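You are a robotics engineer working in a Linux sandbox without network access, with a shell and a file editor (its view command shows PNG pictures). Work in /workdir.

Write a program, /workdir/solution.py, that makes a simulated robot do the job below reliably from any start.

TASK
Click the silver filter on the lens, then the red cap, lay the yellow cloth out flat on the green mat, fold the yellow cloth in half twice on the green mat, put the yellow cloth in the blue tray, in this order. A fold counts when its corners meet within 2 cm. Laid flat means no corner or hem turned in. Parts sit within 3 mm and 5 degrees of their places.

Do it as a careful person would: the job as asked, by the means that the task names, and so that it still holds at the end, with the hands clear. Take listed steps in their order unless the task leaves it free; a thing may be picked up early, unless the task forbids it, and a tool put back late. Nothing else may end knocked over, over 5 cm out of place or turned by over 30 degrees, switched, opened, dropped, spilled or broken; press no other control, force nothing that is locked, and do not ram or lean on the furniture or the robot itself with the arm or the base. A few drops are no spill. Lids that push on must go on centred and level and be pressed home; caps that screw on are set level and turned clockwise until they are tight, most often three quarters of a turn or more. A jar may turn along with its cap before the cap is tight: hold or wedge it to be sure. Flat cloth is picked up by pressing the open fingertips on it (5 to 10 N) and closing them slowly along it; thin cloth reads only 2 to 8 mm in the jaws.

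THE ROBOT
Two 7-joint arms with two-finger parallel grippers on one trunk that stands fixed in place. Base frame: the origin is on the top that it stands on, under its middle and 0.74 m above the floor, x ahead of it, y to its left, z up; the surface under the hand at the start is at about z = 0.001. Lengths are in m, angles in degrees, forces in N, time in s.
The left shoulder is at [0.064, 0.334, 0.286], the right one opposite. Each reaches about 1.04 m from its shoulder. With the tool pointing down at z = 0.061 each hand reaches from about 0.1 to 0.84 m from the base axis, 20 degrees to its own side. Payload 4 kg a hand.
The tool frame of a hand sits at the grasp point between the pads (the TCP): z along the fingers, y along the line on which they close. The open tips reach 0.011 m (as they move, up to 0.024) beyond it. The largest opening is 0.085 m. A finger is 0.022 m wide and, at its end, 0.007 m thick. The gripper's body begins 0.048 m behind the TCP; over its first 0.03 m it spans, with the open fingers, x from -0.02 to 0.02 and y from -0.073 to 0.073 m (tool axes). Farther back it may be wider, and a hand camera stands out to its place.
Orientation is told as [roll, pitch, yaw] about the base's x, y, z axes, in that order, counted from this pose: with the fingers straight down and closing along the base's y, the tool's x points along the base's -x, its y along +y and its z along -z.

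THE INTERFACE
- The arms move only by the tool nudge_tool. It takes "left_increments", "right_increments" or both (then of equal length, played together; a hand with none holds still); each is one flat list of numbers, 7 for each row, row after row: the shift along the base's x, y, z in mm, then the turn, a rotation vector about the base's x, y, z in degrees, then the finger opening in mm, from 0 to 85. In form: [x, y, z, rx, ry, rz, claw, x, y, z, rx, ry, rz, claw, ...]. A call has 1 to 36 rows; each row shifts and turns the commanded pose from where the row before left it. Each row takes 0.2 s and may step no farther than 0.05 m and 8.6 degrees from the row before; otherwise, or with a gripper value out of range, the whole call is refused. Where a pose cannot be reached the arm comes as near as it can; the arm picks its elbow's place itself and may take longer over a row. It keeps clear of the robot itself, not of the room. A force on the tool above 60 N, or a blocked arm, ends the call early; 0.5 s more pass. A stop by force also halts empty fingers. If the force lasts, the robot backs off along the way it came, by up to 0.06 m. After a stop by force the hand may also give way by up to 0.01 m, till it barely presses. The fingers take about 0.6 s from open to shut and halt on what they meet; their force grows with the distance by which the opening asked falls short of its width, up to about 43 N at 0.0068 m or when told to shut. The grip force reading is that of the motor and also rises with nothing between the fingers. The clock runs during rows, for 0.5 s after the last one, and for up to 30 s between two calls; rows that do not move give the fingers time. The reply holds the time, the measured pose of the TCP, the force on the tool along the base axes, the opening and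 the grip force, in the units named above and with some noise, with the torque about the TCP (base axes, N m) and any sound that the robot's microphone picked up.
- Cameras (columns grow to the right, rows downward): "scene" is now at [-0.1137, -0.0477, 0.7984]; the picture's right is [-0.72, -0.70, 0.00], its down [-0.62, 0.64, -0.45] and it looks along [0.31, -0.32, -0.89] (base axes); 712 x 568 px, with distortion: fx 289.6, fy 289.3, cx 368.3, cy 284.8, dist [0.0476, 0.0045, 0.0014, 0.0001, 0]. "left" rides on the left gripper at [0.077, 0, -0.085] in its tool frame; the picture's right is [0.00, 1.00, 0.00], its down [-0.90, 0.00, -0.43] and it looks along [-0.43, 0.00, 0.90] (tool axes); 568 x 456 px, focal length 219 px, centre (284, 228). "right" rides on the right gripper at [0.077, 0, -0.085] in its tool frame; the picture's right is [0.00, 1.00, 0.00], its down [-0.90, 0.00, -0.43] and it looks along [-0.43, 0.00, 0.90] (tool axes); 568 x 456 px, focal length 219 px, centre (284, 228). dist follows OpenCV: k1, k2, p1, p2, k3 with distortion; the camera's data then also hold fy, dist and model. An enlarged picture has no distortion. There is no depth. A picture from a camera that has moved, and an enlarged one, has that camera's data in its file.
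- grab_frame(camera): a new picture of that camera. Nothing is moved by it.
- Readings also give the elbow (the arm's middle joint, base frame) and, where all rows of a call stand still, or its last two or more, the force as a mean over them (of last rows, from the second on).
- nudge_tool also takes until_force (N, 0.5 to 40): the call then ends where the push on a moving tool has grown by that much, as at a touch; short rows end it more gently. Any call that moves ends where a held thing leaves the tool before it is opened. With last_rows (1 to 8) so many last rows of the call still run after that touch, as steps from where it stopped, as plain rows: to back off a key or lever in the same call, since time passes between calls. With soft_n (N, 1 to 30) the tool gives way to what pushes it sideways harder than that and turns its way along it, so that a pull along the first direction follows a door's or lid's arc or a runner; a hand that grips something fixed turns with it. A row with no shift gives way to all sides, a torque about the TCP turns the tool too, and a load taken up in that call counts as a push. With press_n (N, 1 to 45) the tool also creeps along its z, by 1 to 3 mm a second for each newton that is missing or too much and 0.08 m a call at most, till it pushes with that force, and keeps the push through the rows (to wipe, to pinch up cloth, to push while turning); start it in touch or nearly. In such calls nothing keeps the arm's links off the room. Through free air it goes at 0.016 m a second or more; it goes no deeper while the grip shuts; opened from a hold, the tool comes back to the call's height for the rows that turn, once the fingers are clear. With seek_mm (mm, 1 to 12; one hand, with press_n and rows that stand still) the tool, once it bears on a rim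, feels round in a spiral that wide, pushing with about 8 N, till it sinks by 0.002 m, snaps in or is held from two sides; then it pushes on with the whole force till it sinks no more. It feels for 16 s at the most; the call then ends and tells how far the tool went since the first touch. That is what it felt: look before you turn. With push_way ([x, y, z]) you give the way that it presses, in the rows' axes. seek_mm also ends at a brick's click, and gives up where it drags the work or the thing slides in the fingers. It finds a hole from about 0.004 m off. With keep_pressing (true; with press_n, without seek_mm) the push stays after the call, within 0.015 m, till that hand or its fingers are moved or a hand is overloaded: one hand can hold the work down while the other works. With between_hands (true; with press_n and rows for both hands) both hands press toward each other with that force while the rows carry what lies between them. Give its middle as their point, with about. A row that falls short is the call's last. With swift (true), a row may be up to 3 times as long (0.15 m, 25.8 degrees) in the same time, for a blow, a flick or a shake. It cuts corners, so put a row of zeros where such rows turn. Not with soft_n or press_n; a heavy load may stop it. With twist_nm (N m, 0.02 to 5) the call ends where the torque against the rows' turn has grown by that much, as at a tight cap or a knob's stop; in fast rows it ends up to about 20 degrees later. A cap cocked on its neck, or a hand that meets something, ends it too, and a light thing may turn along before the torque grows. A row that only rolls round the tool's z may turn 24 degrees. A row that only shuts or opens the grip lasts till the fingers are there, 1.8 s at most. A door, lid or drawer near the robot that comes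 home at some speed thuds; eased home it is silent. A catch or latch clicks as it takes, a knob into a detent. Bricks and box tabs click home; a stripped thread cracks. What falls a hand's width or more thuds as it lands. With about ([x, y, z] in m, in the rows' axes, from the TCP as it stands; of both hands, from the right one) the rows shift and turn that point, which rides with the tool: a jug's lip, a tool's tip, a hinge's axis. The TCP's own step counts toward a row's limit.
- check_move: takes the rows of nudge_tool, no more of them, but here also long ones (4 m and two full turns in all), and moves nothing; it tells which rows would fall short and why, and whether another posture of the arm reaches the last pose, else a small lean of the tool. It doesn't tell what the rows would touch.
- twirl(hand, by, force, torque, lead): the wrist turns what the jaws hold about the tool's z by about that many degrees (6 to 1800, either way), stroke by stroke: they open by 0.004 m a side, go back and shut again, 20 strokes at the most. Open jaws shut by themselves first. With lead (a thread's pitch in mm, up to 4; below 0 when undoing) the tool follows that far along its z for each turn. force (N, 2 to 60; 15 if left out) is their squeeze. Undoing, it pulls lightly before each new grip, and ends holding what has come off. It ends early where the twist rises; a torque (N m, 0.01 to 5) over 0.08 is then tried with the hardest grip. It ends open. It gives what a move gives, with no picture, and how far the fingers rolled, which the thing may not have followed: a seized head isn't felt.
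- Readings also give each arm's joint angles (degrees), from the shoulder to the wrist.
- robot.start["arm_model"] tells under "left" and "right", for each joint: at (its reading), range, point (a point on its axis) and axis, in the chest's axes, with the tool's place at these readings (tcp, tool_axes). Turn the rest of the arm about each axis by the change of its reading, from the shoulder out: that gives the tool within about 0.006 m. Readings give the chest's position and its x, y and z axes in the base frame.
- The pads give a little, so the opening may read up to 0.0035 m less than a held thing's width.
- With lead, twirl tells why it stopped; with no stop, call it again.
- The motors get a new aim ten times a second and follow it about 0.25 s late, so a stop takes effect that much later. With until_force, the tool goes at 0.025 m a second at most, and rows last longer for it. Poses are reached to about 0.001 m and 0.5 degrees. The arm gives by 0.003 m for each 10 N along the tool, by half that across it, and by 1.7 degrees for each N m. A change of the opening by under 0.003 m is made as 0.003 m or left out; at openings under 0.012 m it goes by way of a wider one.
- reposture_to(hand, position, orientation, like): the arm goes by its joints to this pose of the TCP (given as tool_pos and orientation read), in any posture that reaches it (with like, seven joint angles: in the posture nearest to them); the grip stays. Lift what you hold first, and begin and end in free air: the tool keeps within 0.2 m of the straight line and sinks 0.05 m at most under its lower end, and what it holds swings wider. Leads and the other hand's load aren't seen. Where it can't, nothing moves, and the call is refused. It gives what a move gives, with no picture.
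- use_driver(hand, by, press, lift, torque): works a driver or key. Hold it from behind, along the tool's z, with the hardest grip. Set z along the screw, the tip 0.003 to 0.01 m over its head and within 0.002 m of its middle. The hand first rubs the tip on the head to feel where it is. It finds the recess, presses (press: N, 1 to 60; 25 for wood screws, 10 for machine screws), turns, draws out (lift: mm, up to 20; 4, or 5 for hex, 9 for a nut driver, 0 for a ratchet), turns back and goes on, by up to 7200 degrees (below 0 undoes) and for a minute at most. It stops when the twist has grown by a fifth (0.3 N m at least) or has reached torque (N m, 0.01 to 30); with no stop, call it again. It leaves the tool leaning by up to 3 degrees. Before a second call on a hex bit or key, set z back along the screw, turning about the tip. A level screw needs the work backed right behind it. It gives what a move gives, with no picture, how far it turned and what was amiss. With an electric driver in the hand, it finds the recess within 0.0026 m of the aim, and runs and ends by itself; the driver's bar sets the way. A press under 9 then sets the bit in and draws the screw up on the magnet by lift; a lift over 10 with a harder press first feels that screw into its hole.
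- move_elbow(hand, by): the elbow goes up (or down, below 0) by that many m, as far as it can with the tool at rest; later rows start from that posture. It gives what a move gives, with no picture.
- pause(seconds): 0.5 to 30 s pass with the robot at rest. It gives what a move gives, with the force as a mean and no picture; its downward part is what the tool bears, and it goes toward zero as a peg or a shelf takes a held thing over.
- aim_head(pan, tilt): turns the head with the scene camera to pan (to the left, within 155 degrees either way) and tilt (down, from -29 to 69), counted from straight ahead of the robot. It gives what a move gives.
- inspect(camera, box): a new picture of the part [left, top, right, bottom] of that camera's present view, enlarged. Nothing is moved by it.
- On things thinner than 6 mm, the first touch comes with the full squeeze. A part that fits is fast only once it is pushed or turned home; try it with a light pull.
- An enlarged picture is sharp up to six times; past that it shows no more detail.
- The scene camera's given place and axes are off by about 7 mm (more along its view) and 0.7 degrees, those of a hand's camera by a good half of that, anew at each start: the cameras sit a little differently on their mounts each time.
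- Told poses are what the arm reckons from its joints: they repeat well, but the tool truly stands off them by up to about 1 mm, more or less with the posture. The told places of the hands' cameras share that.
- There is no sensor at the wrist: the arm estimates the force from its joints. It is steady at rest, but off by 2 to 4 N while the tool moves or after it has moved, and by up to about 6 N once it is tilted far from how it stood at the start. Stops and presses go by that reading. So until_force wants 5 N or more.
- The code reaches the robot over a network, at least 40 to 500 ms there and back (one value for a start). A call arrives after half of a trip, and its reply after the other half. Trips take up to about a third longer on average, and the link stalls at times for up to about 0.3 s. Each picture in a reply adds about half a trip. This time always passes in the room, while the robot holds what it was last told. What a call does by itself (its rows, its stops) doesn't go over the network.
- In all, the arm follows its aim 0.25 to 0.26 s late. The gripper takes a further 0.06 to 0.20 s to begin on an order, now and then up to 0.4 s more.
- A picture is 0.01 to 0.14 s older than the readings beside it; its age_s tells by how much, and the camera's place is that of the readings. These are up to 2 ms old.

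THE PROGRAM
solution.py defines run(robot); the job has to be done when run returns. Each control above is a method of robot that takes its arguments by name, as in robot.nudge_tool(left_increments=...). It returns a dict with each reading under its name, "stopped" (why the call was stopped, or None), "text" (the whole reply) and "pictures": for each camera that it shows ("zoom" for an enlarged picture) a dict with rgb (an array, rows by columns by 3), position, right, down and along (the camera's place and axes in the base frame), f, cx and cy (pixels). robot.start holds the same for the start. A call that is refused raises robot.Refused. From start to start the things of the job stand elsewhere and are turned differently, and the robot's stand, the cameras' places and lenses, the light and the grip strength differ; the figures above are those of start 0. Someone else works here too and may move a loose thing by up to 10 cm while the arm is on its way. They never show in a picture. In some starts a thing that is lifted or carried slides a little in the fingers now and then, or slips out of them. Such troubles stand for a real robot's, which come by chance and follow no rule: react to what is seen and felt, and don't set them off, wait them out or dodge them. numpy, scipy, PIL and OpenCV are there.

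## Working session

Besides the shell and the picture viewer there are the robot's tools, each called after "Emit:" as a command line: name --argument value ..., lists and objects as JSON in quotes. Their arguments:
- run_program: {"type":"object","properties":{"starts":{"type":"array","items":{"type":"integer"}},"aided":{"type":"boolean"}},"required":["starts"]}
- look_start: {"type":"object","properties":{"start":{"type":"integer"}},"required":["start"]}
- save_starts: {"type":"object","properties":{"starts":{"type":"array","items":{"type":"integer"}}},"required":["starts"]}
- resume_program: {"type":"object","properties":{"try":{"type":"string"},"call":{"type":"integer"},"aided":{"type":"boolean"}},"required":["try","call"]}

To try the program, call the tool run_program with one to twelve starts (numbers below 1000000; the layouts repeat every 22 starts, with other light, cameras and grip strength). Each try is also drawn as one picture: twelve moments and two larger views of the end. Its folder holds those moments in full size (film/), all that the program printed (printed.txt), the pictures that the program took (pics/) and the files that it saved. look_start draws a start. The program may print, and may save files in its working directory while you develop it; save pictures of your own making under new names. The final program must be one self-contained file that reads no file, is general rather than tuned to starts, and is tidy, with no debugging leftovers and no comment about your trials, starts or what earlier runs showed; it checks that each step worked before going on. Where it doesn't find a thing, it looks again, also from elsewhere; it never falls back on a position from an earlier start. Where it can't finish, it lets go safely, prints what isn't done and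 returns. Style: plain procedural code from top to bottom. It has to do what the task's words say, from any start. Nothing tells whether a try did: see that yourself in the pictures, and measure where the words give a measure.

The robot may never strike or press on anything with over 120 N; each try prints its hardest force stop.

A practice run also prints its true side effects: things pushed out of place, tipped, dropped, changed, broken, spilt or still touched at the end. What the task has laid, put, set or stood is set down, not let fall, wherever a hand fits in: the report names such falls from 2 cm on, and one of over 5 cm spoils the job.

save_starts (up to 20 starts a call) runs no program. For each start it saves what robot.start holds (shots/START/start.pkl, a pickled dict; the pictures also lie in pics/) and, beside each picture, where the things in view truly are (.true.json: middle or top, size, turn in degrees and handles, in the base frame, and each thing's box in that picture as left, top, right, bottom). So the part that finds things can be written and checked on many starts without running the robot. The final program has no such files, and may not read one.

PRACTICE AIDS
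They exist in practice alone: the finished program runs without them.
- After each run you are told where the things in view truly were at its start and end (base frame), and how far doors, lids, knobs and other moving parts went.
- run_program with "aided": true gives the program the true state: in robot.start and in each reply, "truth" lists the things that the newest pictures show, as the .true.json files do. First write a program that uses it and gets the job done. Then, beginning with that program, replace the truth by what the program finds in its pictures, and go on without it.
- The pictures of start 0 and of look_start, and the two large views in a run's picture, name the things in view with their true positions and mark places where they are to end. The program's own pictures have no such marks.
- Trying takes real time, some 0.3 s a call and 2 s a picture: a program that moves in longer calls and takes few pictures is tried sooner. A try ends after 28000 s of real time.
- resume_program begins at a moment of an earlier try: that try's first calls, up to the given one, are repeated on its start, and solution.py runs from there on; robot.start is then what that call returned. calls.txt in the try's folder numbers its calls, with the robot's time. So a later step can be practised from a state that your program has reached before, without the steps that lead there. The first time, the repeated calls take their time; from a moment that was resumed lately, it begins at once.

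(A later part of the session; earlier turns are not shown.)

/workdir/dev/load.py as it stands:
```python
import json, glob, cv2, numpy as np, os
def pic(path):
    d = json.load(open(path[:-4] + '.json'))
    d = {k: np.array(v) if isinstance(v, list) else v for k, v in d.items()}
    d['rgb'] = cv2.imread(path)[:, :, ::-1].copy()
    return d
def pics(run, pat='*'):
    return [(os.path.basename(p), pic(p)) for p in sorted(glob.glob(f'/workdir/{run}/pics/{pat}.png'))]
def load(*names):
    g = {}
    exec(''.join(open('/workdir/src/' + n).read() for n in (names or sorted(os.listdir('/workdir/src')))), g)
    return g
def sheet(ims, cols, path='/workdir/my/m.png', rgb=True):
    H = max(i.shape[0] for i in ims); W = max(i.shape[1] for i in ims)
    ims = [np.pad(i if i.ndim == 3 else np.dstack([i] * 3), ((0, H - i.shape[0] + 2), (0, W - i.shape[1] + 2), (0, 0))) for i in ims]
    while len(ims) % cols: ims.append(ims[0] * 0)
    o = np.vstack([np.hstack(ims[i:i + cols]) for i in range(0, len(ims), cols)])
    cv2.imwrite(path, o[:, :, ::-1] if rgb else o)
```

```bash
cd /workdir && cat src/f_main.py dev/dbg.py dev/q3.py dev/t7.py; ls runs | tail -12
```

```text
# ---------------------------------------------------------------- the job

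def fit_part(name):
    for tries_left in reversed(range(5)):
        try:
            return click_on(name)
        except (Trouble, robot.Refused):
            if not tries_left:
                raise
            for hand in HANDS:
                rise(hand)
            survey()


def put_cloth_away(left_to_do):
    """Looks at the cloth and does what comes next, till it lies folded in the tray."""
    bench['tray'] = find_tray()
    choose_workplace()
    folds = 0       # how many folds the cloth should have by now
    for round_ in range(18):
        try:
            outline = see_cloth()
            if folds == 2 and lies_folded(outline, 2):
                left_to_do[:] = STEPS[4:]
                into_tray(outline)
                if lies_in_tray():
                    return
            elif folds and lies_folded(outline, 1):
                folds = 2
                fold(outline, 2)
            elif lies_flat(outline, 0.975 - 0.004 * round_):
                left_to_do[:], folds = STEPS[3:], 1
                fold(outline, 1)
            else:
                left_to_do[:], folds = STEPS[2:], 0
                open_further(outline)
        except (Trouble, robot.Refused):
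            put_cloth_down()
    raise Trouble('too many tries with the cloth')


STEPS = ['click the filter on the lens', 'click the cap on', 'lay the cloth flat', 'fold the cloth twice',
         'put the cloth in the tray']


def run(the_robot):
    global robot
    robot = the_robot
    note(robot.start)
    opening.update(dict.fromkeys(HANDS, 85))
    left_to_do = list(STEPS)
    try:
        survey()
        for name in ('filter', 'cap'):
            fit_part(name)
            left_to_do.pop(0)
        put_cloth_away(left_to_do)
    except (Trouble, robot.Refused) as trouble:
        print(f'Stopped, as {trouble}. Not done: {"; ".join(left_to_do)}.')
    for hand in HANDS:
        rise(hand)

np.set_printoptions(precision=4, suppress=True, linewidth=200)
_play = play
def play(rows, **options):
    ok = _play(rows, **options)
    extra = [l for l in readings['text'].split('\n') if not l.startswith(('time', 'left_', 'right_', 'chest', 'head', 'left joints', 'right joints'))]
    if extra and 'as much as was asked' not in extra[0]: print('   !', readings['time'], extra)
    return ok
def say(h, tag=''):
    r = readings
    print(tag, 't', r['time'], h, where(h), 'F', r[h + '_force'], 'w', r[h + '_gripper_width'], r[h + '_grip_force'], 'q', r[h + '_joint angles'])
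def truth(r, name='yellow cloth'):
    for t in r.get('truth', []):
        if t['name'] == name: return t
def begin(r):
    global robot
    robot = r
    note(robot.start if 'left_tool_pos' in robot.start else robot.pause(seconds=0.5))
    for h in HANDS: opening[h] = 0.0 if readings[h + '_grip_force'] > 5 else min(85.0, 1000 * readings[h + '_gripper_width'])
def trace(name, show=None):
    f = globals()[name]
    def w(*a, **k):
        r = f(*a, **k)
        print('  %.0f' % readings.get('time', 0), name, show(r, *a, **k) if show else r)
        return r
    globals()[name] = w
def tc(tag=''):
    t = truth(robot.grab_frame(camera='scene'))
    if t: print('  TRUE', tag, t['own_corners'], t['lies_open'], t['top_z'])
def rp(p): return [round(float(v), 3) for v in p[:3]] + [round(float(v)) for v in p[3:]]
def hs(): return [(rp(where(h)), readings[h + '_gripper_width'], readings[h + '_grip_force']) for h in HANDS]
def quick_survey():
    pics = [dict(robot.start['pictures'][n], name=n) for n in ('scene', 'left', 'right')]
    park('left'); pics += [overhead('right', (0.3, -0.25), 90)]
    bench.update(mat=calibrate(pics, rough_mat(pics)), clutter=clutter(pics), pics=pics)
    bench['lens'] = np.array(truth(robot.start, 'zoom lens')['centre'][:2])
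import pickle, zlib, base64
def save_state():
    pickle.dump(({k: v for k, v in bench.items() if k != 'pics'}, mounts), open('state.pkl', 'wb'))
def restore():
    b, m = pickle.loads(zlib.decompress(base64.b64decode(STATE)))
    bench.update(b); mounts.update(m)
def scene_zoom(p, mag=2.5):
    P = dict(robot.grab_frame(camera='scene')['pictures']['scene'], name='scene') if 'SC' not in globals() else SC
    globals()['SC'] = P
    u = to_pixels(P, np.array(p, float)); s = np.array([712, 568]) / mag
    c = np.clip(u - s / 2, 0, [712, 568] - s)
    t = truth(robot.inspect(camera='scene', box=[int(v) for v in (*c, *(c + s))]))
    if t: print('  TRUE', t['own_corners'], t['lies_open'], t['top_z'])
_T = Trouble
class Trouble(_T):
    def __init__(s, m):
        super().__init__(m); print('  TROUBLE %.0f' % readings.get('time', 0), m, hs())
def mm(a): return (1000 * np.array(a)).round().astype(int).tolist()
def watch_cloth(limit=99):
    n = [0]
    def sc(O):
        t = truth(robot.grab_frame(camera='scene')); save_state()
        Q = quadrangle(O); n[0] += 1
        out = 'a%.3f' % area_of(O), mm(np.linalg.norm(Q - np.roll(Q, -1, 0), axis=1)), t and (t['lies_open'], mm(t['own_corners']))
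        if n[0] > limit: print('  see_cloth', out); raise KeyError
        return str(out).replace(' ', '')
    trace('see_cloth', lambda r: sc(r))
    for name in ('draw_open', 'lay_out'):
        def wrap(f, name=name):
            def w(tips, *a):
                print('  ', name, str([(*mm(t[0]), round(t[2])) for t in tips.values()]).replace(' ', ''), end='')
                return f(tips, *a)
            return w
        globals()[name] = wrap(globals()[name])
    _p = pinch
    def p(poses, *a):
        _p(poses, *a); print('   pinch', str([(rp(poses[h])[3:], round(1e4 * readings[h + '_gripper_width'])) for h in poses]).replace(' ', ''))
    globals()['pinch'] = p
    _l = let_go
    def l(inw, width=46, lift=0.08, **o):
        if lift == 0.02: print('   miss', [(h, readings[h + '_gripper_width']) for h in inw])
        _l(inw, width, lift, **o)
    globals()['let_go'] = l
    _d = put_cloth_down
    def d():
        import sys
        if not isinstance(sys.exc_info()[1], _T):
            import traceback; print('  REFUSED', sys.exc_info()[1], [f.name for f in traceback.extract_tb(sys.exc_info()[2])])
        _d()
    globals()['put_cloth_down'] = d
def run(r):
    begin(r); watch_cloth(LIMIT)
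    quick_survey()
    try: put_cloth_away([]); print('DONE')
    except (KeyError, _T): print('NOT DONE')
import sys; sys.path.insert(0,'/workdir/dev')
from load import *
import pickle
g=load(); globals().update(g)
ims=[]
for run in sys.argv[3:]:
    st=glob.glob(f'runs/{run}/**/state.pkl',recursive=True)
    b,m=pickle.load(open(st[0],'rb')); mounts.update(m)
    P=[dict(p,name=n[4:-4]) for n,p in pics('runs/'+run) if n[4:-4] in ('right','left') and not n.startswith('000')]
    P=[p for p in P if p['position'][2]>0.3 and abs(p['position'][0]-0.3)<0.02]
    for a,c in zip(P,P[1:]):
        if abs(a['position'][1]-b['lane']-0.125)<0.02 and abs(c['position'][1]-b['lane']+0.095)<0.02:
            pts,v=top_view([a,c],(0.28,b['lane']),0.26,0.004); v=v.astype(np.uint8).copy()
            O=cloth_outline([a,c],(0.3,b['lane']))
            px=lambda p: tuple(np.int32((np.array(p[:2])-pts[0,0,:2])/CELL+0.5))
            if O is not None:
                for p,d,an in tips_of(O): cv2.line(v,px(p),px(p+0.03*d),(255,0,0),1)
            v=cv2.resize(v[::-1,40:-10],None,fx=float(sys.argv[2]),fy=float(sys.argv[2]),interpolation=cv2.INTER_AREA)
            cv2.putText(v,run[:3]+' '+run[9:],(3,14),0,0.45,(255,255,255)); ims.append(v)
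sheet(ims,int(sys.argv[1]))
047_start18
047_start21
048_start18
049_start18
050_start18
051_start18
052_start21
053_start18
054_start18
055_start15
055_start18
055_start21
```

```bash
cd /workdir && cat src/c_parts.py; cat dev/load.py dev/mont.py; ls runs/055_start18 runs/055_start18/pics | head -80; cat runs/055_start18/printed.txt
```

```text
# ---------------------------------------------------------------- finding the lens, the filter and the cap

SIZE = {'lens': (0.023, 0.066), 'filter': (0.025, 0.022), 'cap': (0.025, 0.014)}      # radius, height
RIMS = {'lens': [(0.0212, 90)], 'filter': [(0.0185, 180), (0.0213, 70)], 'cap': [(0.025, 180)]}      # radius, half arc


def likeness(name, pic, places, top):
    """From 0 to 1: how well this picture shows the part at each of the places, with its top at this height."""
    radius, height = SIZE[name]
    around = np.array([unit(angle) for angle in range(0, 360, 30)])
    far = (places - pic['position'][:2]) @ around.T > 0

    def ring(size, z):
        points = np.dstack([places[:, None] + size * around, np.broadcast_to(z, far.shape)])
        return sample(pic, points)
    outline = np.where(far, top, 0.0)
    outer, inner = ring(radius + 0.009, outline), ring(radius - 0.008, np.where(far, top, top - height))
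    light = np.median(outer.sum(axis=2), axis=1)[:, None]
    if name == 'cap':
        score = is_red(inner).mean(axis=1) * (1 - is_red(outer).mean(axis=1))
    elif name == 'lens':
        glass = ring(0.011, top).astype(float)
        tint = np.minimum(0.5 + (glass[..., 2] > 1.1 * glass[..., 0]).mean(axis=1), 1)
        score = (inner.sum(axis=2) < 0.5 * light).mean(axis=1) * tint * is_bare(outer).mean(axis=1)
    else:
        glass, rim = ring(0.011, top).astype(float), ring(radius - 0.003, top).astype(float)
        silver = (rim[..., 2] > 0.62 * rim[..., 0]) & (rim.sum(axis=2) > 0.85 * light) & ~is_green(rim)
        score = (glass.sum(axis=2) < 0.7 * light).mean(axis=1) * silver.mean(axis=1) * is_bare(outer).mean(axis=1)
    return score * in_view(pic, np.column_stack([places, np.full(len(places), top)]))


def find_part(name, pics, near=(0.2, -0.1), within=0.6, top=None):
    """The place where the pictures show the part, or None."""
    top = SIZE[name][1] if top is None else top
    points = grid(near, within, 0.0025, top)
    blobs = 0
    for pic in pics:
        view = sample(pic, points)
        odd = np.float32(is_red(view) if name == 'cap' else ~is_bare(view) | (view.sum(axis=2) < 260))
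        blobs += (cv2.blur(odd, (11, 11)) > 0.6) & (cv2.blur(odd, (41, 41)) < 0.65) & in_view(pic, points)
    places = points[blobs >= min(2, len(pics))][:32000, :2]
    if len(places) == 0:
        return None
    score = np.sort([likeness(name, pic, places, top) for pic in pics], axis=0)[-3:].mean(axis=0)
    best = (score > 0.9 * score.max()) & (np.linalg.norm(places - places[np.argmax(score)], axis=1) < 0.015)
    return places[best].mean(axis=0) if score.max() > 0.55 else None


def rim_centre(name, pic, near):
    """The exact middle of a part's top, near this point, or None; the rim's size tells how far away it is."""
    cell, half = 0.00025, 0.04
    view = cv2.GaussianBlur(np.sqrt(sample(pic, grid(near, half, cell, near[2])).astype(np.float32)), (0, 0), 1.6)
    slopes = np.gradient(view, axis=(1, 0))
    camera = camera_pose(pic)[0]
    marks = np.array([radius * unit(heading(near - camera) + angle)
                      for radius, arc in RIMS[name] for angle in np.arange(-arc + 2, arc, 4)])
    outward = marks / np.linalg.norm(marks, axis=1, keepdims=True)

    best = np.array([0.0, 0.0, 1.0])      # shift along x and y, and scale
    for steps, step in (((16, 16, 4), (6e-4, 6e-4, 0.02)), ((4, 4, 5), (2e-4, 2e-4, 0.005)), ((3, 3, 4), (6e-5, 6e-5, 0.0012))):
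        tries = best + np.mgrid[[slice(-n, n + 1) for n in steps]].reshape(3, -1).T * step
        cells = np.float32((tries[:, None, :2] + tries[:, None, 2:] * marks + half) / cell)
        across = sum(cv2.remap(slope, cells, None, cv2.INTER_CUBIC) * part[:, None] for slope, part in zip(slopes, outward.T))
        edges = np.linalg.norm(across, axis=2)
        pick = np.argmax(np.sqrt(edges).mean(axis=1))
        best = tries[pick]
    if np.mean(edges[pick] > 0.15) < 0.75:
        return None
    return camera + (near + [best[0], best[1], 0] - camera) / best[2]


# ---------------------------------------------------------------- keeping clear

HAND_BALLS = np.array([      # x, y, z from the fingertips in the tool's axes, and radius
    [0, 0.04, -0.018, 0.012], [0, -0.04, -0.018, 0.012], [0, 0.046, -0.048, 0.014], [0, -0.046, -0.048, 0.014],
    [0, 0.052, -0.09, 0.02], [0, -0.052, -0.09, 0.02], [0, 0, -0.105, 0.036], [0, 0, -0.15, 0.042],
    [0, 0, -0.2, 0.046], [0, 0, -0.26, 0.046], [0, 0, -0.33, 0.048],
    [0.078, 0, -0.125, 0.028], [0.045, 0, -0.2, 0.045], [-0.034, 0, -0.128, 0.028]])


def column(bottom, top, radius):
    around = radius * np.array([[*unit(angle), 0] for angle in range(0, 360, 15)])
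    return np.vstack([middle + around for middle in np.linspace(bottom, top, int(length(np.subtract(top, bottom)) / 0.01) + 1)])


def robot_surfaces():
    """Points on the camera mast and on the arms' feet."""
    plate = np.mgrid[-0.11:0.075:20j, -0.026:0.026:6j, 0.087:0.107:3j].reshape(3, -1).T
    feet = [column([*foot, 0], [*foot, 0.33], 0.048) for foot in FOOT.values()]
    return np.vstack([column([0, 0, 0], [0, 0, 0.045], 0.052), column([0, 0, 0.05], [0, 0, 0.08], 0.04), plate,
                      column([0, 0, 0.11], [-0.1, 0, 0.75], 0.022), *feet])


def clutter(pics):
    """Points that may be filled by things on the bench: no picture sees the bare bench through them."""
    ground = grid((0.25, 0), 1.0, 0.01, 0)
    filled, found = ground[..., 0] > 0.02, []
    for z in np.arange(0.015, 0.14, 0.02):
        points = ground + z * UP
        filled &= ~np.any([is_bare(sample(pic, points)) & in_view(pic, points) for pic in pics], axis=0)
        found.append(points[filled])
    return np.vstack(found)


def strains(poses, obstacles):
    """For the hands' poses: numbers that grow as joints near their limits, and arms near obstacles or each other."""
    balls, found = [], []
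    for hand, pose in poses.items():
        shoulder, elbow, wrist, excess = arm_points(hand, pose)
        outer = np.vstack([np.column_stack([pose[:3] + HAND_BALLS[:, :3] @ tool_axes(pose).T, HAND_BALLS[:, 3]]),
                           np.linspace([*wrist, 0.046], [*elbow, 0.05], 6)])
        gaps = obstacles.query(outer[:, :3], distance_upper_bound=0.1)[0] - outer[:, 3]
        found += [excess, np.maximum(1 - gaps / 0.03, 0) ** 1.5]
        balls.append(np.vstack([outer, np.linspace([*elbow, 0.05], [*shoulder, 0.05], 7)[1:]]))
    if len(balls) == 2:
        a, b = balls
        gaps = np.linalg.norm(a[:, None, :3] - b[:, :3], axis=2) - a[:, 3:] - b[:, 3]
        found.append(np.maximum(1 - gaps.min(axis=1) / 0.045, 0) ** 1.5)
    return np.concatenate(found)


def crowding(hand, poses, obstacles):
    return sum(np.sum(strains({hand: pose}, obstacles) ** 2) for pose in poses)


def eased(wanted, before, obstacles):
    """The wanted poses, leant and turned no more than the joints and the room ask, and close to the poses before."""
    def with_change(change):
        return {hand: wanted[hand] + [0, 0, 0, *part] for hand, part in zip(wanted, change.reshape(-1, 3))}

    start = np.concatenate([[0, *(before[hand] - wanted[hand])[4:]] for hand in wanted])

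    def errors(step):
        return np.concatenate([(start + step) / 25, step / 40, strains(with_change(start + step), obstacles)])
    return with_change(start + least_squares(errors, 0 * start, x_scale=10, xtol=1e-3, ftol=1e-3, max_nfev=30).x)


# ---------------------------------------------------------------- looking round

bench = {}      # the last look round: its pictures, the mat and the clutter; later also the lens
PARKED = {'right': np.array([0.36, -0.45, 0.3, 180, 0, 0]), 'left': np.array([0.33, 0.28, 0.33, 90, 0, 0])}


def set_opening(hand, width):
    move({hand: [gripping(where(hand), width)]})


def rise(hand, z=0.18):
    """Straight up, if the hand is lower than z."""
    pose = where(hand)
    if pose[2] < z - 0.005:
        move({hand: [at_height(pose, z)]})


def park(hand):
    rise(hand)
    if length(where(hand)[:3] - PARKED[hand][:3]) > 0.02:
        swing(hand, PARKED[hand])


def overhead(hand, place, yaw, z=0.3):
    """A picture of the open hand's camera, looking almost straight down on this place."""
    rise(hand)
    if opening[hand] < 85:
        set_opening(hand, 85)
    swing(hand, wound(hand, [*place, z, yaw, *(-20 * unit(yaw))]))
    return picture(hand)


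def survey():
    """Looks over the whole bench with all three cameras."""
    park('left')
    pics = [overhead('right', (0.3, y), yaw) for y, yaw in ((-0.1, 90), (-0.42, 90), (-0.42, 270), (-0.12, 270))]
    park('right')
    pics.append(picture('scene'))
    pics += [overhead('left', (0.3, y), yaw, 0.27) for y, yaw in ((-0.18, 90), (-0.18, 180), (-0.03, 250))]
    park('left')
    mat = rough_mat(pics)
    if mat is None:
        raise Trouble('the green mat is not in view')
    bench.update(mat=calibrate(pics, mat), clutter=clutter(pics), pics=pics)


# ---------------------------------------------------------------- clicking the parts on

STACK_TOP = {'lens': 0.066, 'filter': 0.078, 'cap': 0.082}      # height of the lens with the parts on it
BELOW = {'filter': 'lens', 'cap': 'filter'}
JAWS = 68


def backed_off(pose, back, aside=0.0):
    """The pose drawn back along the fingers and, by `aside`, away from the camera's side."""
    axes = tool_axes(pose)
    return pose - [*(back * axes[:, 2] + aside * axes[:, 0]), 0, 0, 0]


def placed(pose, place):
    return np.array([*place[:2], *pose[2:]])


def plan_carry(part, lens):
    """The hand, and its poses at the part and on the lens, that keep best clear; both lean alike, so the part stays level.

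    `part` and `lens` are the fingertips' places."""
    def obstacles(place):
        points = bench['clutter']
        return cKDTree(np.vstack([robot_surfaces(), points[np.linalg.norm(points[:, :2] - place[:2], axis=1) > 0.04]]))

    def options(hand, place, lean, aside, tree):
        tip = place + 0.011 * abs(np.sin(np.radians(lean))) * UP
        poses = [wound(hand, [*tip, yaw, *(lean * unit(yaw))]) for yaw in range(0, 360, 15)]
        costs = [crowding(hand, [pose, backed_off(pose, 0.08, aside), at_height(pose, 0.18)], tree) for pose in poses]
        return [(cost, pose) for cost, pose in zip(costs, poses) if cost < 4]

    at_part, at_lens = obstacles(part), obstacles(lens)
    plans = []
    for hand in HANDS:
        for lean in range(-20, 21, 4):
            puts = options(hand, lens, lean, 0.03, at_lens)
            for pick_cost, pick in options(hand, part, lean, 0.0, at_part):
                for put_cost, put in puts:
                    twist = abs(put[3] - azimuth(hand, put) - pick[3] + azimuth(hand, pick))
                    cost = pick_cost + put_cost + (lean / 20) ** 2 + (twist / 150) ** 2 + 0.15 * (hand == 'left')
                    plans.append((cost, hand, pick, put))
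    plans = sorted(plans, key=lambda plan: plan[0])[:60]
    on_the_way = [cost + crowding(hand, np.linspace(at_height(pick, 0.14), at_height(put, 0.14), 6)[1:-1], at_lens)
                  for cost, hand, pick, put in plans]
    if min(on_the_way, default=np.inf) > 8:
        raise Trouble('the part is out of reach')
    return plans[np.argmin(on_the_way)][1:]


def press_down(hand, force, rows):
    """Presses straight down for a while; tells whether something snapped in."""
    play({hand: [[0, 0, 0, 0, 0, 0, opening[hand]]] * rows}, press_n=force, push_way=[0, 0, -1])
    return 'snap' in readings['text']


def look_at(name, hand, near):
    return rim_centre(name, picture(hand, near, 3), np.array(near))


def holds_part(hand):
    return 0.042 < readings[hand + '_gripper_width'] < 0.056


def lower_gently(hand, pose):
    move({hand: [shifted(pose, z=0.03)]})
    move({hand: [pose]}, step=0.005, until_force=10)


def locate_parts(name):
    """The middles of the tops of this part and of the one that it goes on, from the last look round."""
    below, pics = BELOW[name], bench['pics']
    lens = bench['lens'] if 'lens' in bench else find_part(below, pics, top=STACK_TOP[below])
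    part = find_part(name, pics)
    if part is not None and lens is not None:
        return np.append(part, SIZE[name][1] + MAT_Z * (outside(bench['mat'], part) < 0)), np.append(lens, STACK_TOP[below])
    part = find_part(name, pics, top=STACK_TOP[name] + 0.003)
    if part is None:
        raise Trouble(f'the {name} or the lens is not in view')
    return np.append(part, STACK_TOP[name] + 0.003), np.append(part, STACK_TOP[below])


def click_on(name):
    height = SIZE[name][1] - 0.001
    part, lens = locate_parts(name)
    bench.pop('lens', None)
    hand, pick, put = plan_carry(part - height * UP, np.append(lens[:2], STACK_TOP[name] - height))
    park(other(hand))
    rise(hand)
    swing(hand, at_height(pick, 0.18))

    move({hand: [gripping(backed_off(pick, 0.08), JAWS)]})
    part = look_at(name, hand, part)
    if part is None:
        raise Trouble(f'the {name} is no longer where it was')
    pick = placed(pick, part)
    lower_gently(hand, pick)
    set_opening(hand, 0)
    grip_to_top = part[2] - where(hand)[2]
    if not holds_part(hand):
        set_opening(hand, JAWS)
        raise Trouble(f'the fingers missed the {name}')

    over = backed_off(put, 0.08, 0.03)
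    move({hand: [at_height(pick, 0.14), at_height(over, 0.14), over]}, step=0.025)
    held = look_at(name, hand, where(hand)[:3] + grip_to_top * UP) if holds_part(hand) else None
    lens = look_at(BELOW[name], hand, lens)
    if held is None or lens is None:
        if holds_part(hand):
            move({hand: [at_height(over, 0.14), at_height(pick, 0.14)]}, step=0.025)
            lower_gently(hand, shifted(pick, z=-0.001))
        set_opening(hand, JAWS)
        raise Trouble(f'the {name} has slipped or the lens has moved')
    put = shifted(where(hand), (lens - held)[:2], lens[2] - held[2] + SIZE[name][1])
    move({hand: [shifted(put, z=0.025), shifted(put, z=0.004)]}, step=0.015)
    snapped = press_down(hand, 24, 10)
    set_opening(hand, JAWS)

    put = placed(at_height(put, STACK_TOP[name]), lens)
    for _ in range(2):
        move({hand: [backed_off(put, 0.07)]})
        top = look_at(name, hand, put[:3])
        if top is None or length((top - lens)[:2]) > 0.0035:
            raise Trouble(f'the {name} is not centred on the lens')
        if snapped:
            bench['lens'] = top[:2]
            return
        low_corner = 0.008 * np.clip(put[4:] @ unit(put[3]) / 3, -1, 1) * unit(put[3])
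        move({hand: [gripping(shifted(placed(put, top), low_corner, z), 36) for z in (0.04, 0.012)]})
        snapped = press_down(hand, 32, 12) or abs(where(hand)[2] - STACK_TOP[name]) < 0.003
        move({hand: [gripping(shifted(put, z=0.02), 36), gripping(shifted(put, z=0.03), JAWS)]})
    raise Trouble(f'the {name} has not clicked home')
import json, glob, cv2, numpy as np, os
def pic(path):
    d = json.load(open(path[:-4] + '.json'))
    d = {k: np.array(v) if isinstance(v, list) else v for k, v in d.items()}
    d['rgb'] = cv2.imread(path)[:, :, ::-1].copy()
    return d
def pics(run, pat='*'):
    return [(os.path.basename(p), pic(p)) for p in sorted(glob.glob(f'/workdir/{run}/pics/{pat}.png'))]
def load(*names):
    g = {}
    exec(''.join(open('/workdir/src/' + n).read() for n in (names or sorted(os.listdir('/workdir/src')))), g)
    return g
def sheet(ims, cols, path='/workdir/my/m.png', rgb=True):
    H = max(i.shape[0] for i in ims); W = max(i.shape[1] for i in ims)
    ims = [np.pad(i if i.ndim == 3 else np.dstack([i] * 3), ((0, H - i.shape[0] + 2), (0, W - i.shape[1] + 2), (0, 0))) for i in ims]
    while len(ims) % cols: ims.append(ims[0] * 0)
    o = np.vstack([np.hstack(ims[i:i + cols]) for i in range(0, len(ims), cols)])
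    cv2.imwrite(path, o[:, :, ::-1] if rgb else o)
import sys
from PIL import Image, ImageDraw
import os
def mont(files, out, cols=3, scale=1.0):
    ims=[Image.open(f).convert('RGB') for f in files]
    w=int(max(i.width for i in ims)*scale); h=int(max(i.height for i in ims)*scale)
    rows=(len(ims)+cols-1)//cols
    W=Image.new('RGB',(w*cols,h*rows))
    for k,(i,f) in enumerate(zip(ims,files)):
        i=i.resize((int(i.width*scale),int(i.height*scale)),Image.LANCZOS)
        ImageDraw.Draw(i).text((3,3),'/'.join(f.replace('/pics','').split('/')[-2:]),fill=(255,0,255))
        W.paste(i,((k%cols)*w,(k//cols)*h))
    W.save(out)
if __name__=='__main__':
    mont(sys.argv[4:],sys.argv[1],int(sys.argv[2]),float(sys.argv[3]))
runs/055_start18:
calls.txt
film
film.png
pics
printed.txt
solution.py
state.pkl

runs/055_start18/pics:
000_left.json
000_left.png
000_right.json
000_right.png
000_scene.json
000_scene.png
004_right.json
004_right.png
006_right.json
006_right.png
009_right.json
009_right.png
013_left.json
013_left.png
014_scene.json
014_scene.png
021_zoom.json
021_zoom.png
022_zoom.json
022_zoom.png
048_right.json
048_right.png
050_right.json
050_right.png
055_left.json
055_left.png
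056_scene.json
056_scene.png
063_zoom.json
063_zoom.png
064_zoom.json
064_zoom.png
083_right.json
083_right.png
085_right.json
085_right.png
086_scene.json
086_scene.png
090_zoom.json
090_zoom.png
091_zoom.json
091_zoom.png
107_right.json
107_right.png
110_right.json
110_right.png
111_scene.json
111_scene.png
115_zoom.json
115_zoom.png
116_zoom.json
116_zoom.png
133_right.json
133_right.png
135_right.json
135_right.png
136_scene.json
136_scene.png
141_zoom.json
141_zoom.png
142_zoom.json
142_zoom.png
146_zoom.json
146_zoom.png
147_zoom.json
147_zoom.png
149_zoom.json
149_zoom.png
150_zoom.json
150_zoom.png
  25 see_cloth ('a0.437',[202,343,140,312],(0.43,[[165,-428,15],[347,-512,3],[320,-197,3],[274,-104,10]]))
   draw_open [(161,-427,95),(276,-106,84)]   miss [('right', 0.0)]
   pinch [([120,-9,16],27),([143,0,0],41)]
   ! 76.0 ['stopped in row 1 (right hand): the held thing left the tool; the commanded pose is now the measured one']
  TROUBLE 76 the cloth has slipped from the fingers [([0.206, -0.419, 0.088, 121, -8, 4], 0.0, 19.5), ([0.256, -0.136, 0.088, 144, 0, 0], 0.0027, 23.6)]
  118 see_cloth ('a0.426',[200,353,117,299],(0.41,[[159,-398,5],[332,-502,3],[319,-196,3],[270,-107,10]]))
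   draw_open [(159,-396,103),(226,-109,93)]   pinch [([121,-11,18],19),([219,0,0],65)]
  208 see_cloth ('a0.808',[300,354,269,320],(0.78,[[111,-487,6],[407,-526,3],[419,-172,4],[173,-167,13]]))
   lay_out [(407,-526,105),(417,-170,98)]   pinch [([87,0,0],35),([91,0,0],24)]
  264 see_cloth ('a1.013',[347,356,327,350],(0.99,[[114,-507,6],[459,-505,3],[463,-157,6],[134,-158,3]]))
   lay_out [(459,-511,90),(462,-157,97)]   pinch [([86,0,0],27),([93,0,0],41)]
  323 see_cloth ('a1.008',[344,354,336,351],(0.98,[[115,-508,6],[457,-504,3],[459,-157,4],[123,-158,3]]))
   pinch [([270,0,0],24),([270,0,0],51)]
  411 see_cloth ('a0.531',[178,364,185,344],(0.51,[[268,-504,6],[283,-496,18],[291,-152,13],[274,-159,3]]))
   pinch [([358,0,-3],41),([178,3,-3],89)]
   ! 463.4 ['left hand out of reach, approached as far as the arm can: row 1 (row 1: joint 4 at its end (1 is at the shoulder); short by 0.006 m and 0.0 degrees)']
   ! 465.4 ['left hand out of reach, approached as far as the arm can: row 2 (row 2: joint 4 at its end (1 is at the shoulder); short by 0.023 m and 0.0 degrees)']
  see_cloth ('a0.268', [179, 166, 175, 189], (0.26, [[272, -342, 7], [281, -337, 15], [291, -336, 19], [446, -205, 34]]))
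NOT DONE
```

```bash
cd /workdir && cat runs/055_start18/calls.txt | tail -75 | cut -c1-200; ls runs/055_start18/pics | tail -50 | tr '\n' ' '
```

```text
86 266.3 s grab_frame
87 269.3 s reposture_to
88 272.8 s reposture_to
89 274.1 s nudge_tool
90 274.6 s inspect
91 275.6 s inspect
92 278.4 s nudge_tool
93 281.7 s nudge_tool
94 283.9 s nudge_tool
95 285.4 s nudge_tool
96 293.7 s nudge_tool
97 301.4 s nudge_tool
98 304.4 s nudge_tool
99 305.9 s nudge_tool
100 307.4 s nudge_tool
101 311.2 s reposture_to
102 312.8 s nudge_tool
103 314.3 s nudge_tool
104 319.1 s reposture_to
105 319.4 s grab_frame
106 323.1 s reposture_to
107 323.4 s grab_frame
108 324.8 s grab_frame
109 337.0 s reposture_to
110 349.2 s reposture_to
111 350.4 s nudge_tool
112 350.8 s inspect
113 351.9 s inspect
114 354.6 s nudge_tool
115 357.4 s nudge_tool
116 360.9 s nudge_tool
117 361.2 s inspect
118 362.4 s inspect
119 365.3 s nudge_tool
120 365.7 s inspect
121 366.8 s inspect
122 370.9 s nudge_tool
123 374.2 s nudge_tool
124 375.5 s nudge_tool
125 376.9 s nudge_tool
126 378.2 s nudge_tool
127 391.1 s reposture_to
128 392.7 s nudge_tool
129 407.4 s reposture_to
130 407.8 s grab_frame
131 411.4 s reposture_to
132 411.8 s grab_frame
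133 413.3 s grab_frame
134 426.3 s reposture_to
135 433.6 s reposture_to
136 435.1 s nudge_tool
137 435.5 s inspect
138 436.6 s inspect
139 439.3 s nudge_tool
140 442.2 s nudge_tool
141 445.6 s nudge_tool
142 446.0 s inspect
143 447.1 s inspect
144 449.9 s nudge_tool
145 450.2 s inspect
146 451.3 s inspect
147 455.8 s nudge_tool
148 459.2 s nudge_tool
149 460.5 s nudge_tool
150 461.8 s nudge_tool
151 463.4 s nudge_tool
152 465.4 s nudge_tool
153 473.2 s reposture_to
154 474.3 s nudge_tool
155 475.8 s nudge_tool
156 492.2 s reposture_to
157 492.6 s grab_frame
158 496.3 s reposture_to
159 496.6 s grab_frame
160 498.1 s grab_frame
110_right.json 110_right.png 111_scene.json 111_scene.png 115_zoom.json 115_zoom.png 116_zoom.json 116_zoom.png 133_right.json 133_right.png 135_right.json 135_right.png 136_scene.json 136_scene.png 141_zoom.json 141_zoom.png 142_zoom.json 142_zoom.png 146_zoom.json 146_zoom.png 147_zoom.json 147_zoom.png 149_zoom.json 149_zoom.png 150_zoom.json 150_zoom.png 161_right.json 161_right.png 163_right.json 163_right.png 165_scene.json 165_scene.png 170_zoom.json 170_zoom.png 171_zoom.json 171_zoom.png 175_zoom.json 175_zoom.png 176_zoom.json 176_zoom.png 178_zoom.json 178_zoom.png 179_zoom.json 179_zoom.png 192_right.json 192_right.png 194_right.json 194_right.png 195_scene.json 195_scene.png 
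```

View /workdir/runs/055_start18/film.png

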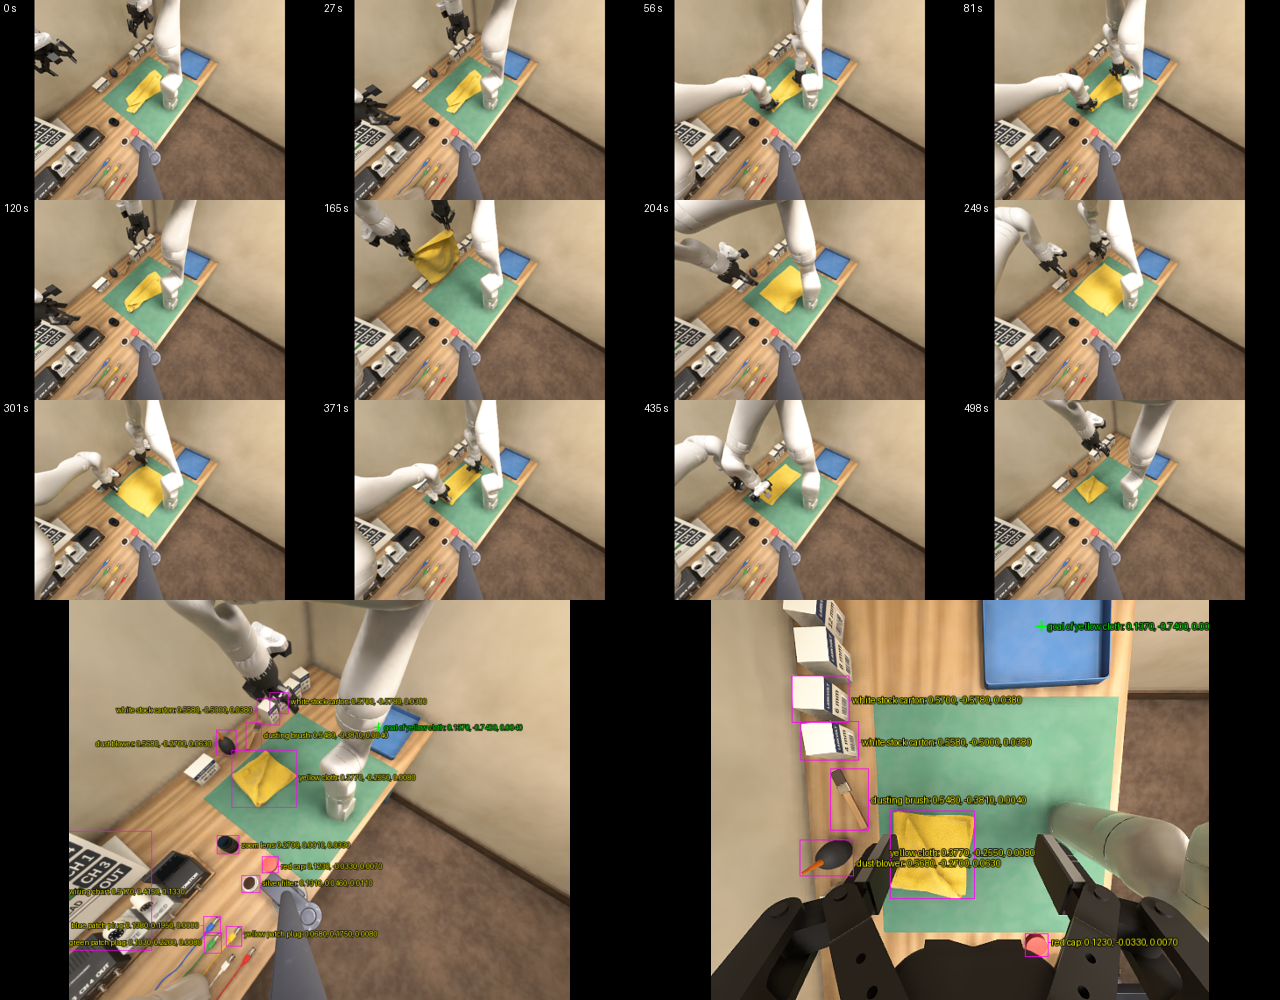

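```bash
cd /workdir && python3 dev/mont.py my/m.png 3 0.75 runs/055_start18/pics/{161_right,170_zoom,171_zoom,175_zoom,176_zoom,178_zoom,179_zoom,192_right,133_right}.png
```

```text
(no output)
```

View /workdir/my/m.png

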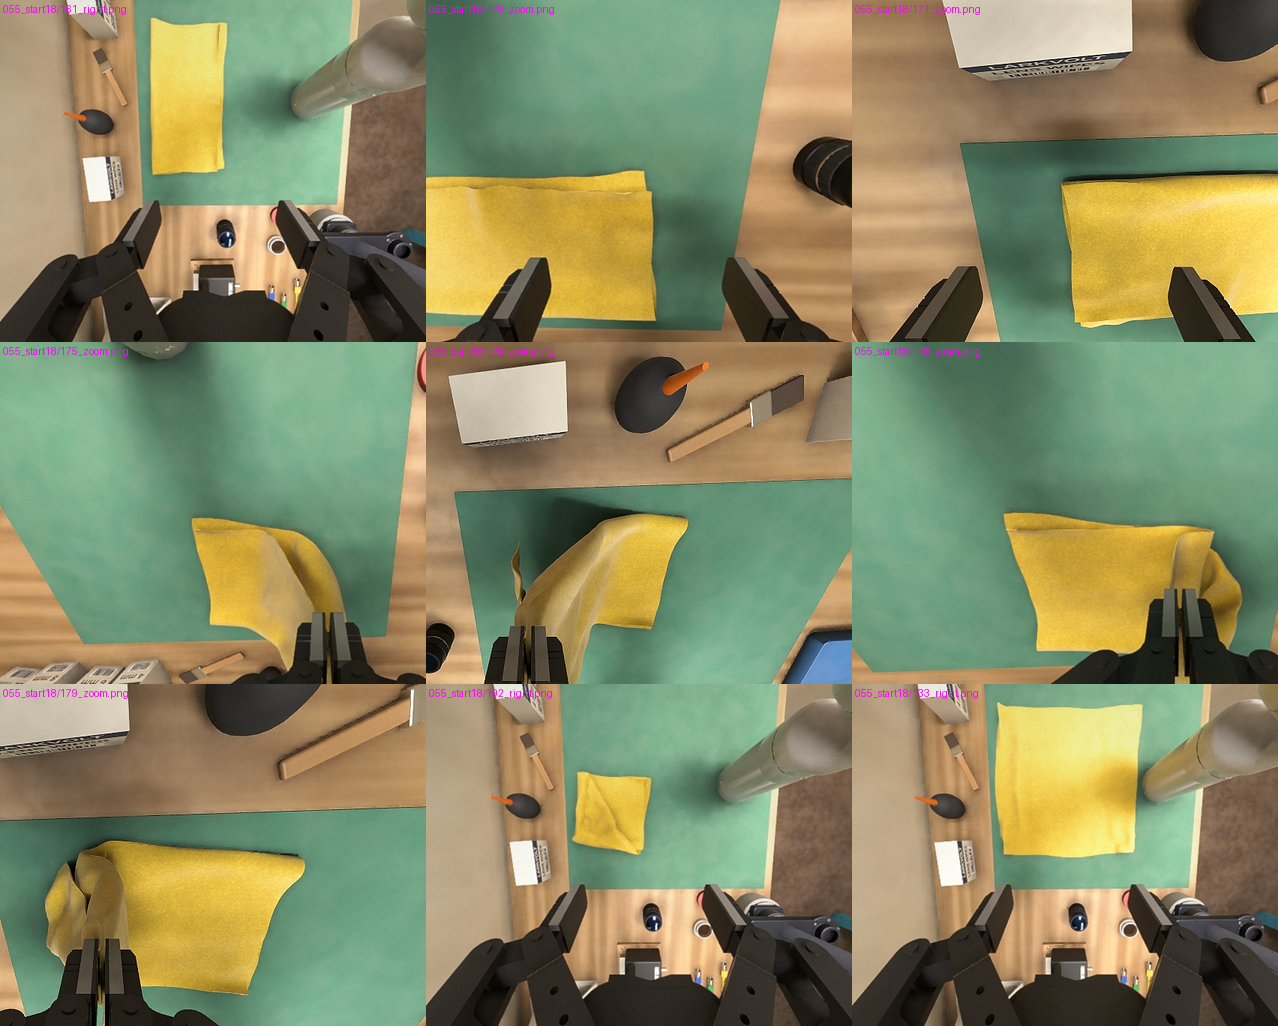

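```bash
cd /workdir && python3 - <<'E'
from PIL import Image
R='runs/055_start18/pics/'
a=Image.open(R+'161_right.png').crop((180,10,330,250)).resize((450,720),Image.LANCZOS)
b=Image.open(R+'133_right.png').crop((170,10,410,250)).resize((720,720),Image.LANCZOS)
W=Image.new('RGB',(1170,720)); W.paste(a,(0,0)); W.paste(b,(450,0)); W.save('my/m.png')
E
cat dev/q6.py dev/q7.py; ls dev; python3 -c "import mujoco" 
```

```text
def tcorners():
    return np.array(truth(robot.grab_frame(camera='scene'))['own_corners'])[:, :2]
def run(r):
    begin(r); restore()
    lane, far = bench['lane'], bench['far'] + 0.005
    C = tcorners(); A, B = C[PAIR[0]], C[PAIR[1]]
    v = direction(B - A); u = np.array([-v[1], v[0]]); turn = wrapped(90 - heading(v))
    inw = {'right': u, 'left': u}; d = TAIL + JW / 2000; bite = TAIL + JW / 1000
    spots = {'right': (A + d * u + 0.016 * v, u), 'left': (B + d * u - 0.016 * v, u)}
    x0 = max(far - 0.352, 0.09)
    track = [(0.3, 0.3), (x0, 0.39 - bite), (x0, 0.365 - bite), (far - bite - 0.02, 0.045), (far - bite, 0.012 + TAIL), (far - bite - BACK, 0.005)]
    later = [({hand: [x, lane + sign * 0.158, z] for hand, sign in zip(HANDS, (-1, 1))}, turn) for x, z in (track[1], track[-1])]
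    cost, poses = plan_pinches(spots, 0, later); print(cost, [rp(p) for p in poses.values()])
    for h in HANDS:
        rise(h); swing(h, at_height(poses[h], 0.15))
    pinch(poses, inw, JW); print(hs())
    middle, half, yaws = held_line()
    carry([abreast(middle, 0.08, half, yaws)])
    if length(half) < 0.158: carry([abreast(middle, 0.08, direction(half) * 0.158, yaws)], 0.003, until_force=7)
    half = np.array([0, length(held_line()[1]) - 0.001]); print(half)
    yaws = {hand: yaw + turn for hand, yaw in yaws.items()}
    carry([abreast(np.array([x, lane]), z, half, yaws) for x, z in track[:3]]); tc()
    carry([abreast(np.array([x, lane]), z, half, yaws) for x, z in track[3:]]); print(hs()); tc()
    if PRESS:
        play({h: jaw_rows(jaw_steps(JW)[::-1], np.array([-1.0, 0])) + [[1000 * BACK / 4, 0, 0, 0, 0, 0, JW]] * 4 for h in HANDS}, press_n=4, push_way=[0, 0, -1])
    else:
        play({h: jaw_rows(jaw_steps(JW + 10)[::-1], np.array([-1.0, 0])) for h in HANDS})
    move({h: [shifted(where(h), z=0.08)] for h in HANDS})
    for h in HANDS: picture(h, where(h)[:3] * [1, 1, 0], 3)
    O = see_cloth(); tc(); print(area_of(O) / SIDE ** 2, lies_flat(O), quadrangle(O).round(3).tolist()); save_state()
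def run(r):
    begin(r); restore()
    C = np.array(truth(robot.grab_frame(camera='scene'))['own_corners'])
    for k, yaw in ((1, 90), (2, 270)):
        p = C[k]
        pose = wound('right', [p[0], p[1] + (-0.05 if yaw == 90 else 0.05), 0.03, yaw, *(20 * unit(yaw))])
        rise('right'); swing('right', at_height(pose, 0.15)); move({'right': [pose]})
        picture('right', p, 4)
base.py
c1.py
c2.py
dbg.py
e1.py
e10.py
e11.py
e12.py
e13.py
e14.py
e15.py
e16.py
e17.py
e18.py
e19.py
e2.py
e20.py
e21.py
e22.py
e3.py
e4.py
e5.py
e6.py
e7.py
e8.py
e9.py
kin.py
last.sh
lay.py
load.py
map.py
mk.sh
mont.py
p1.py
p2.py
p3.py
p4.py
q1.py
q2.py
q3.py
q4.py
q5.py
q6.py
q7.py
show.sh
st.py
t1.py
t2.py
t3.py
t4.py
t5.py
t6.py
t7.py
z.sh
```

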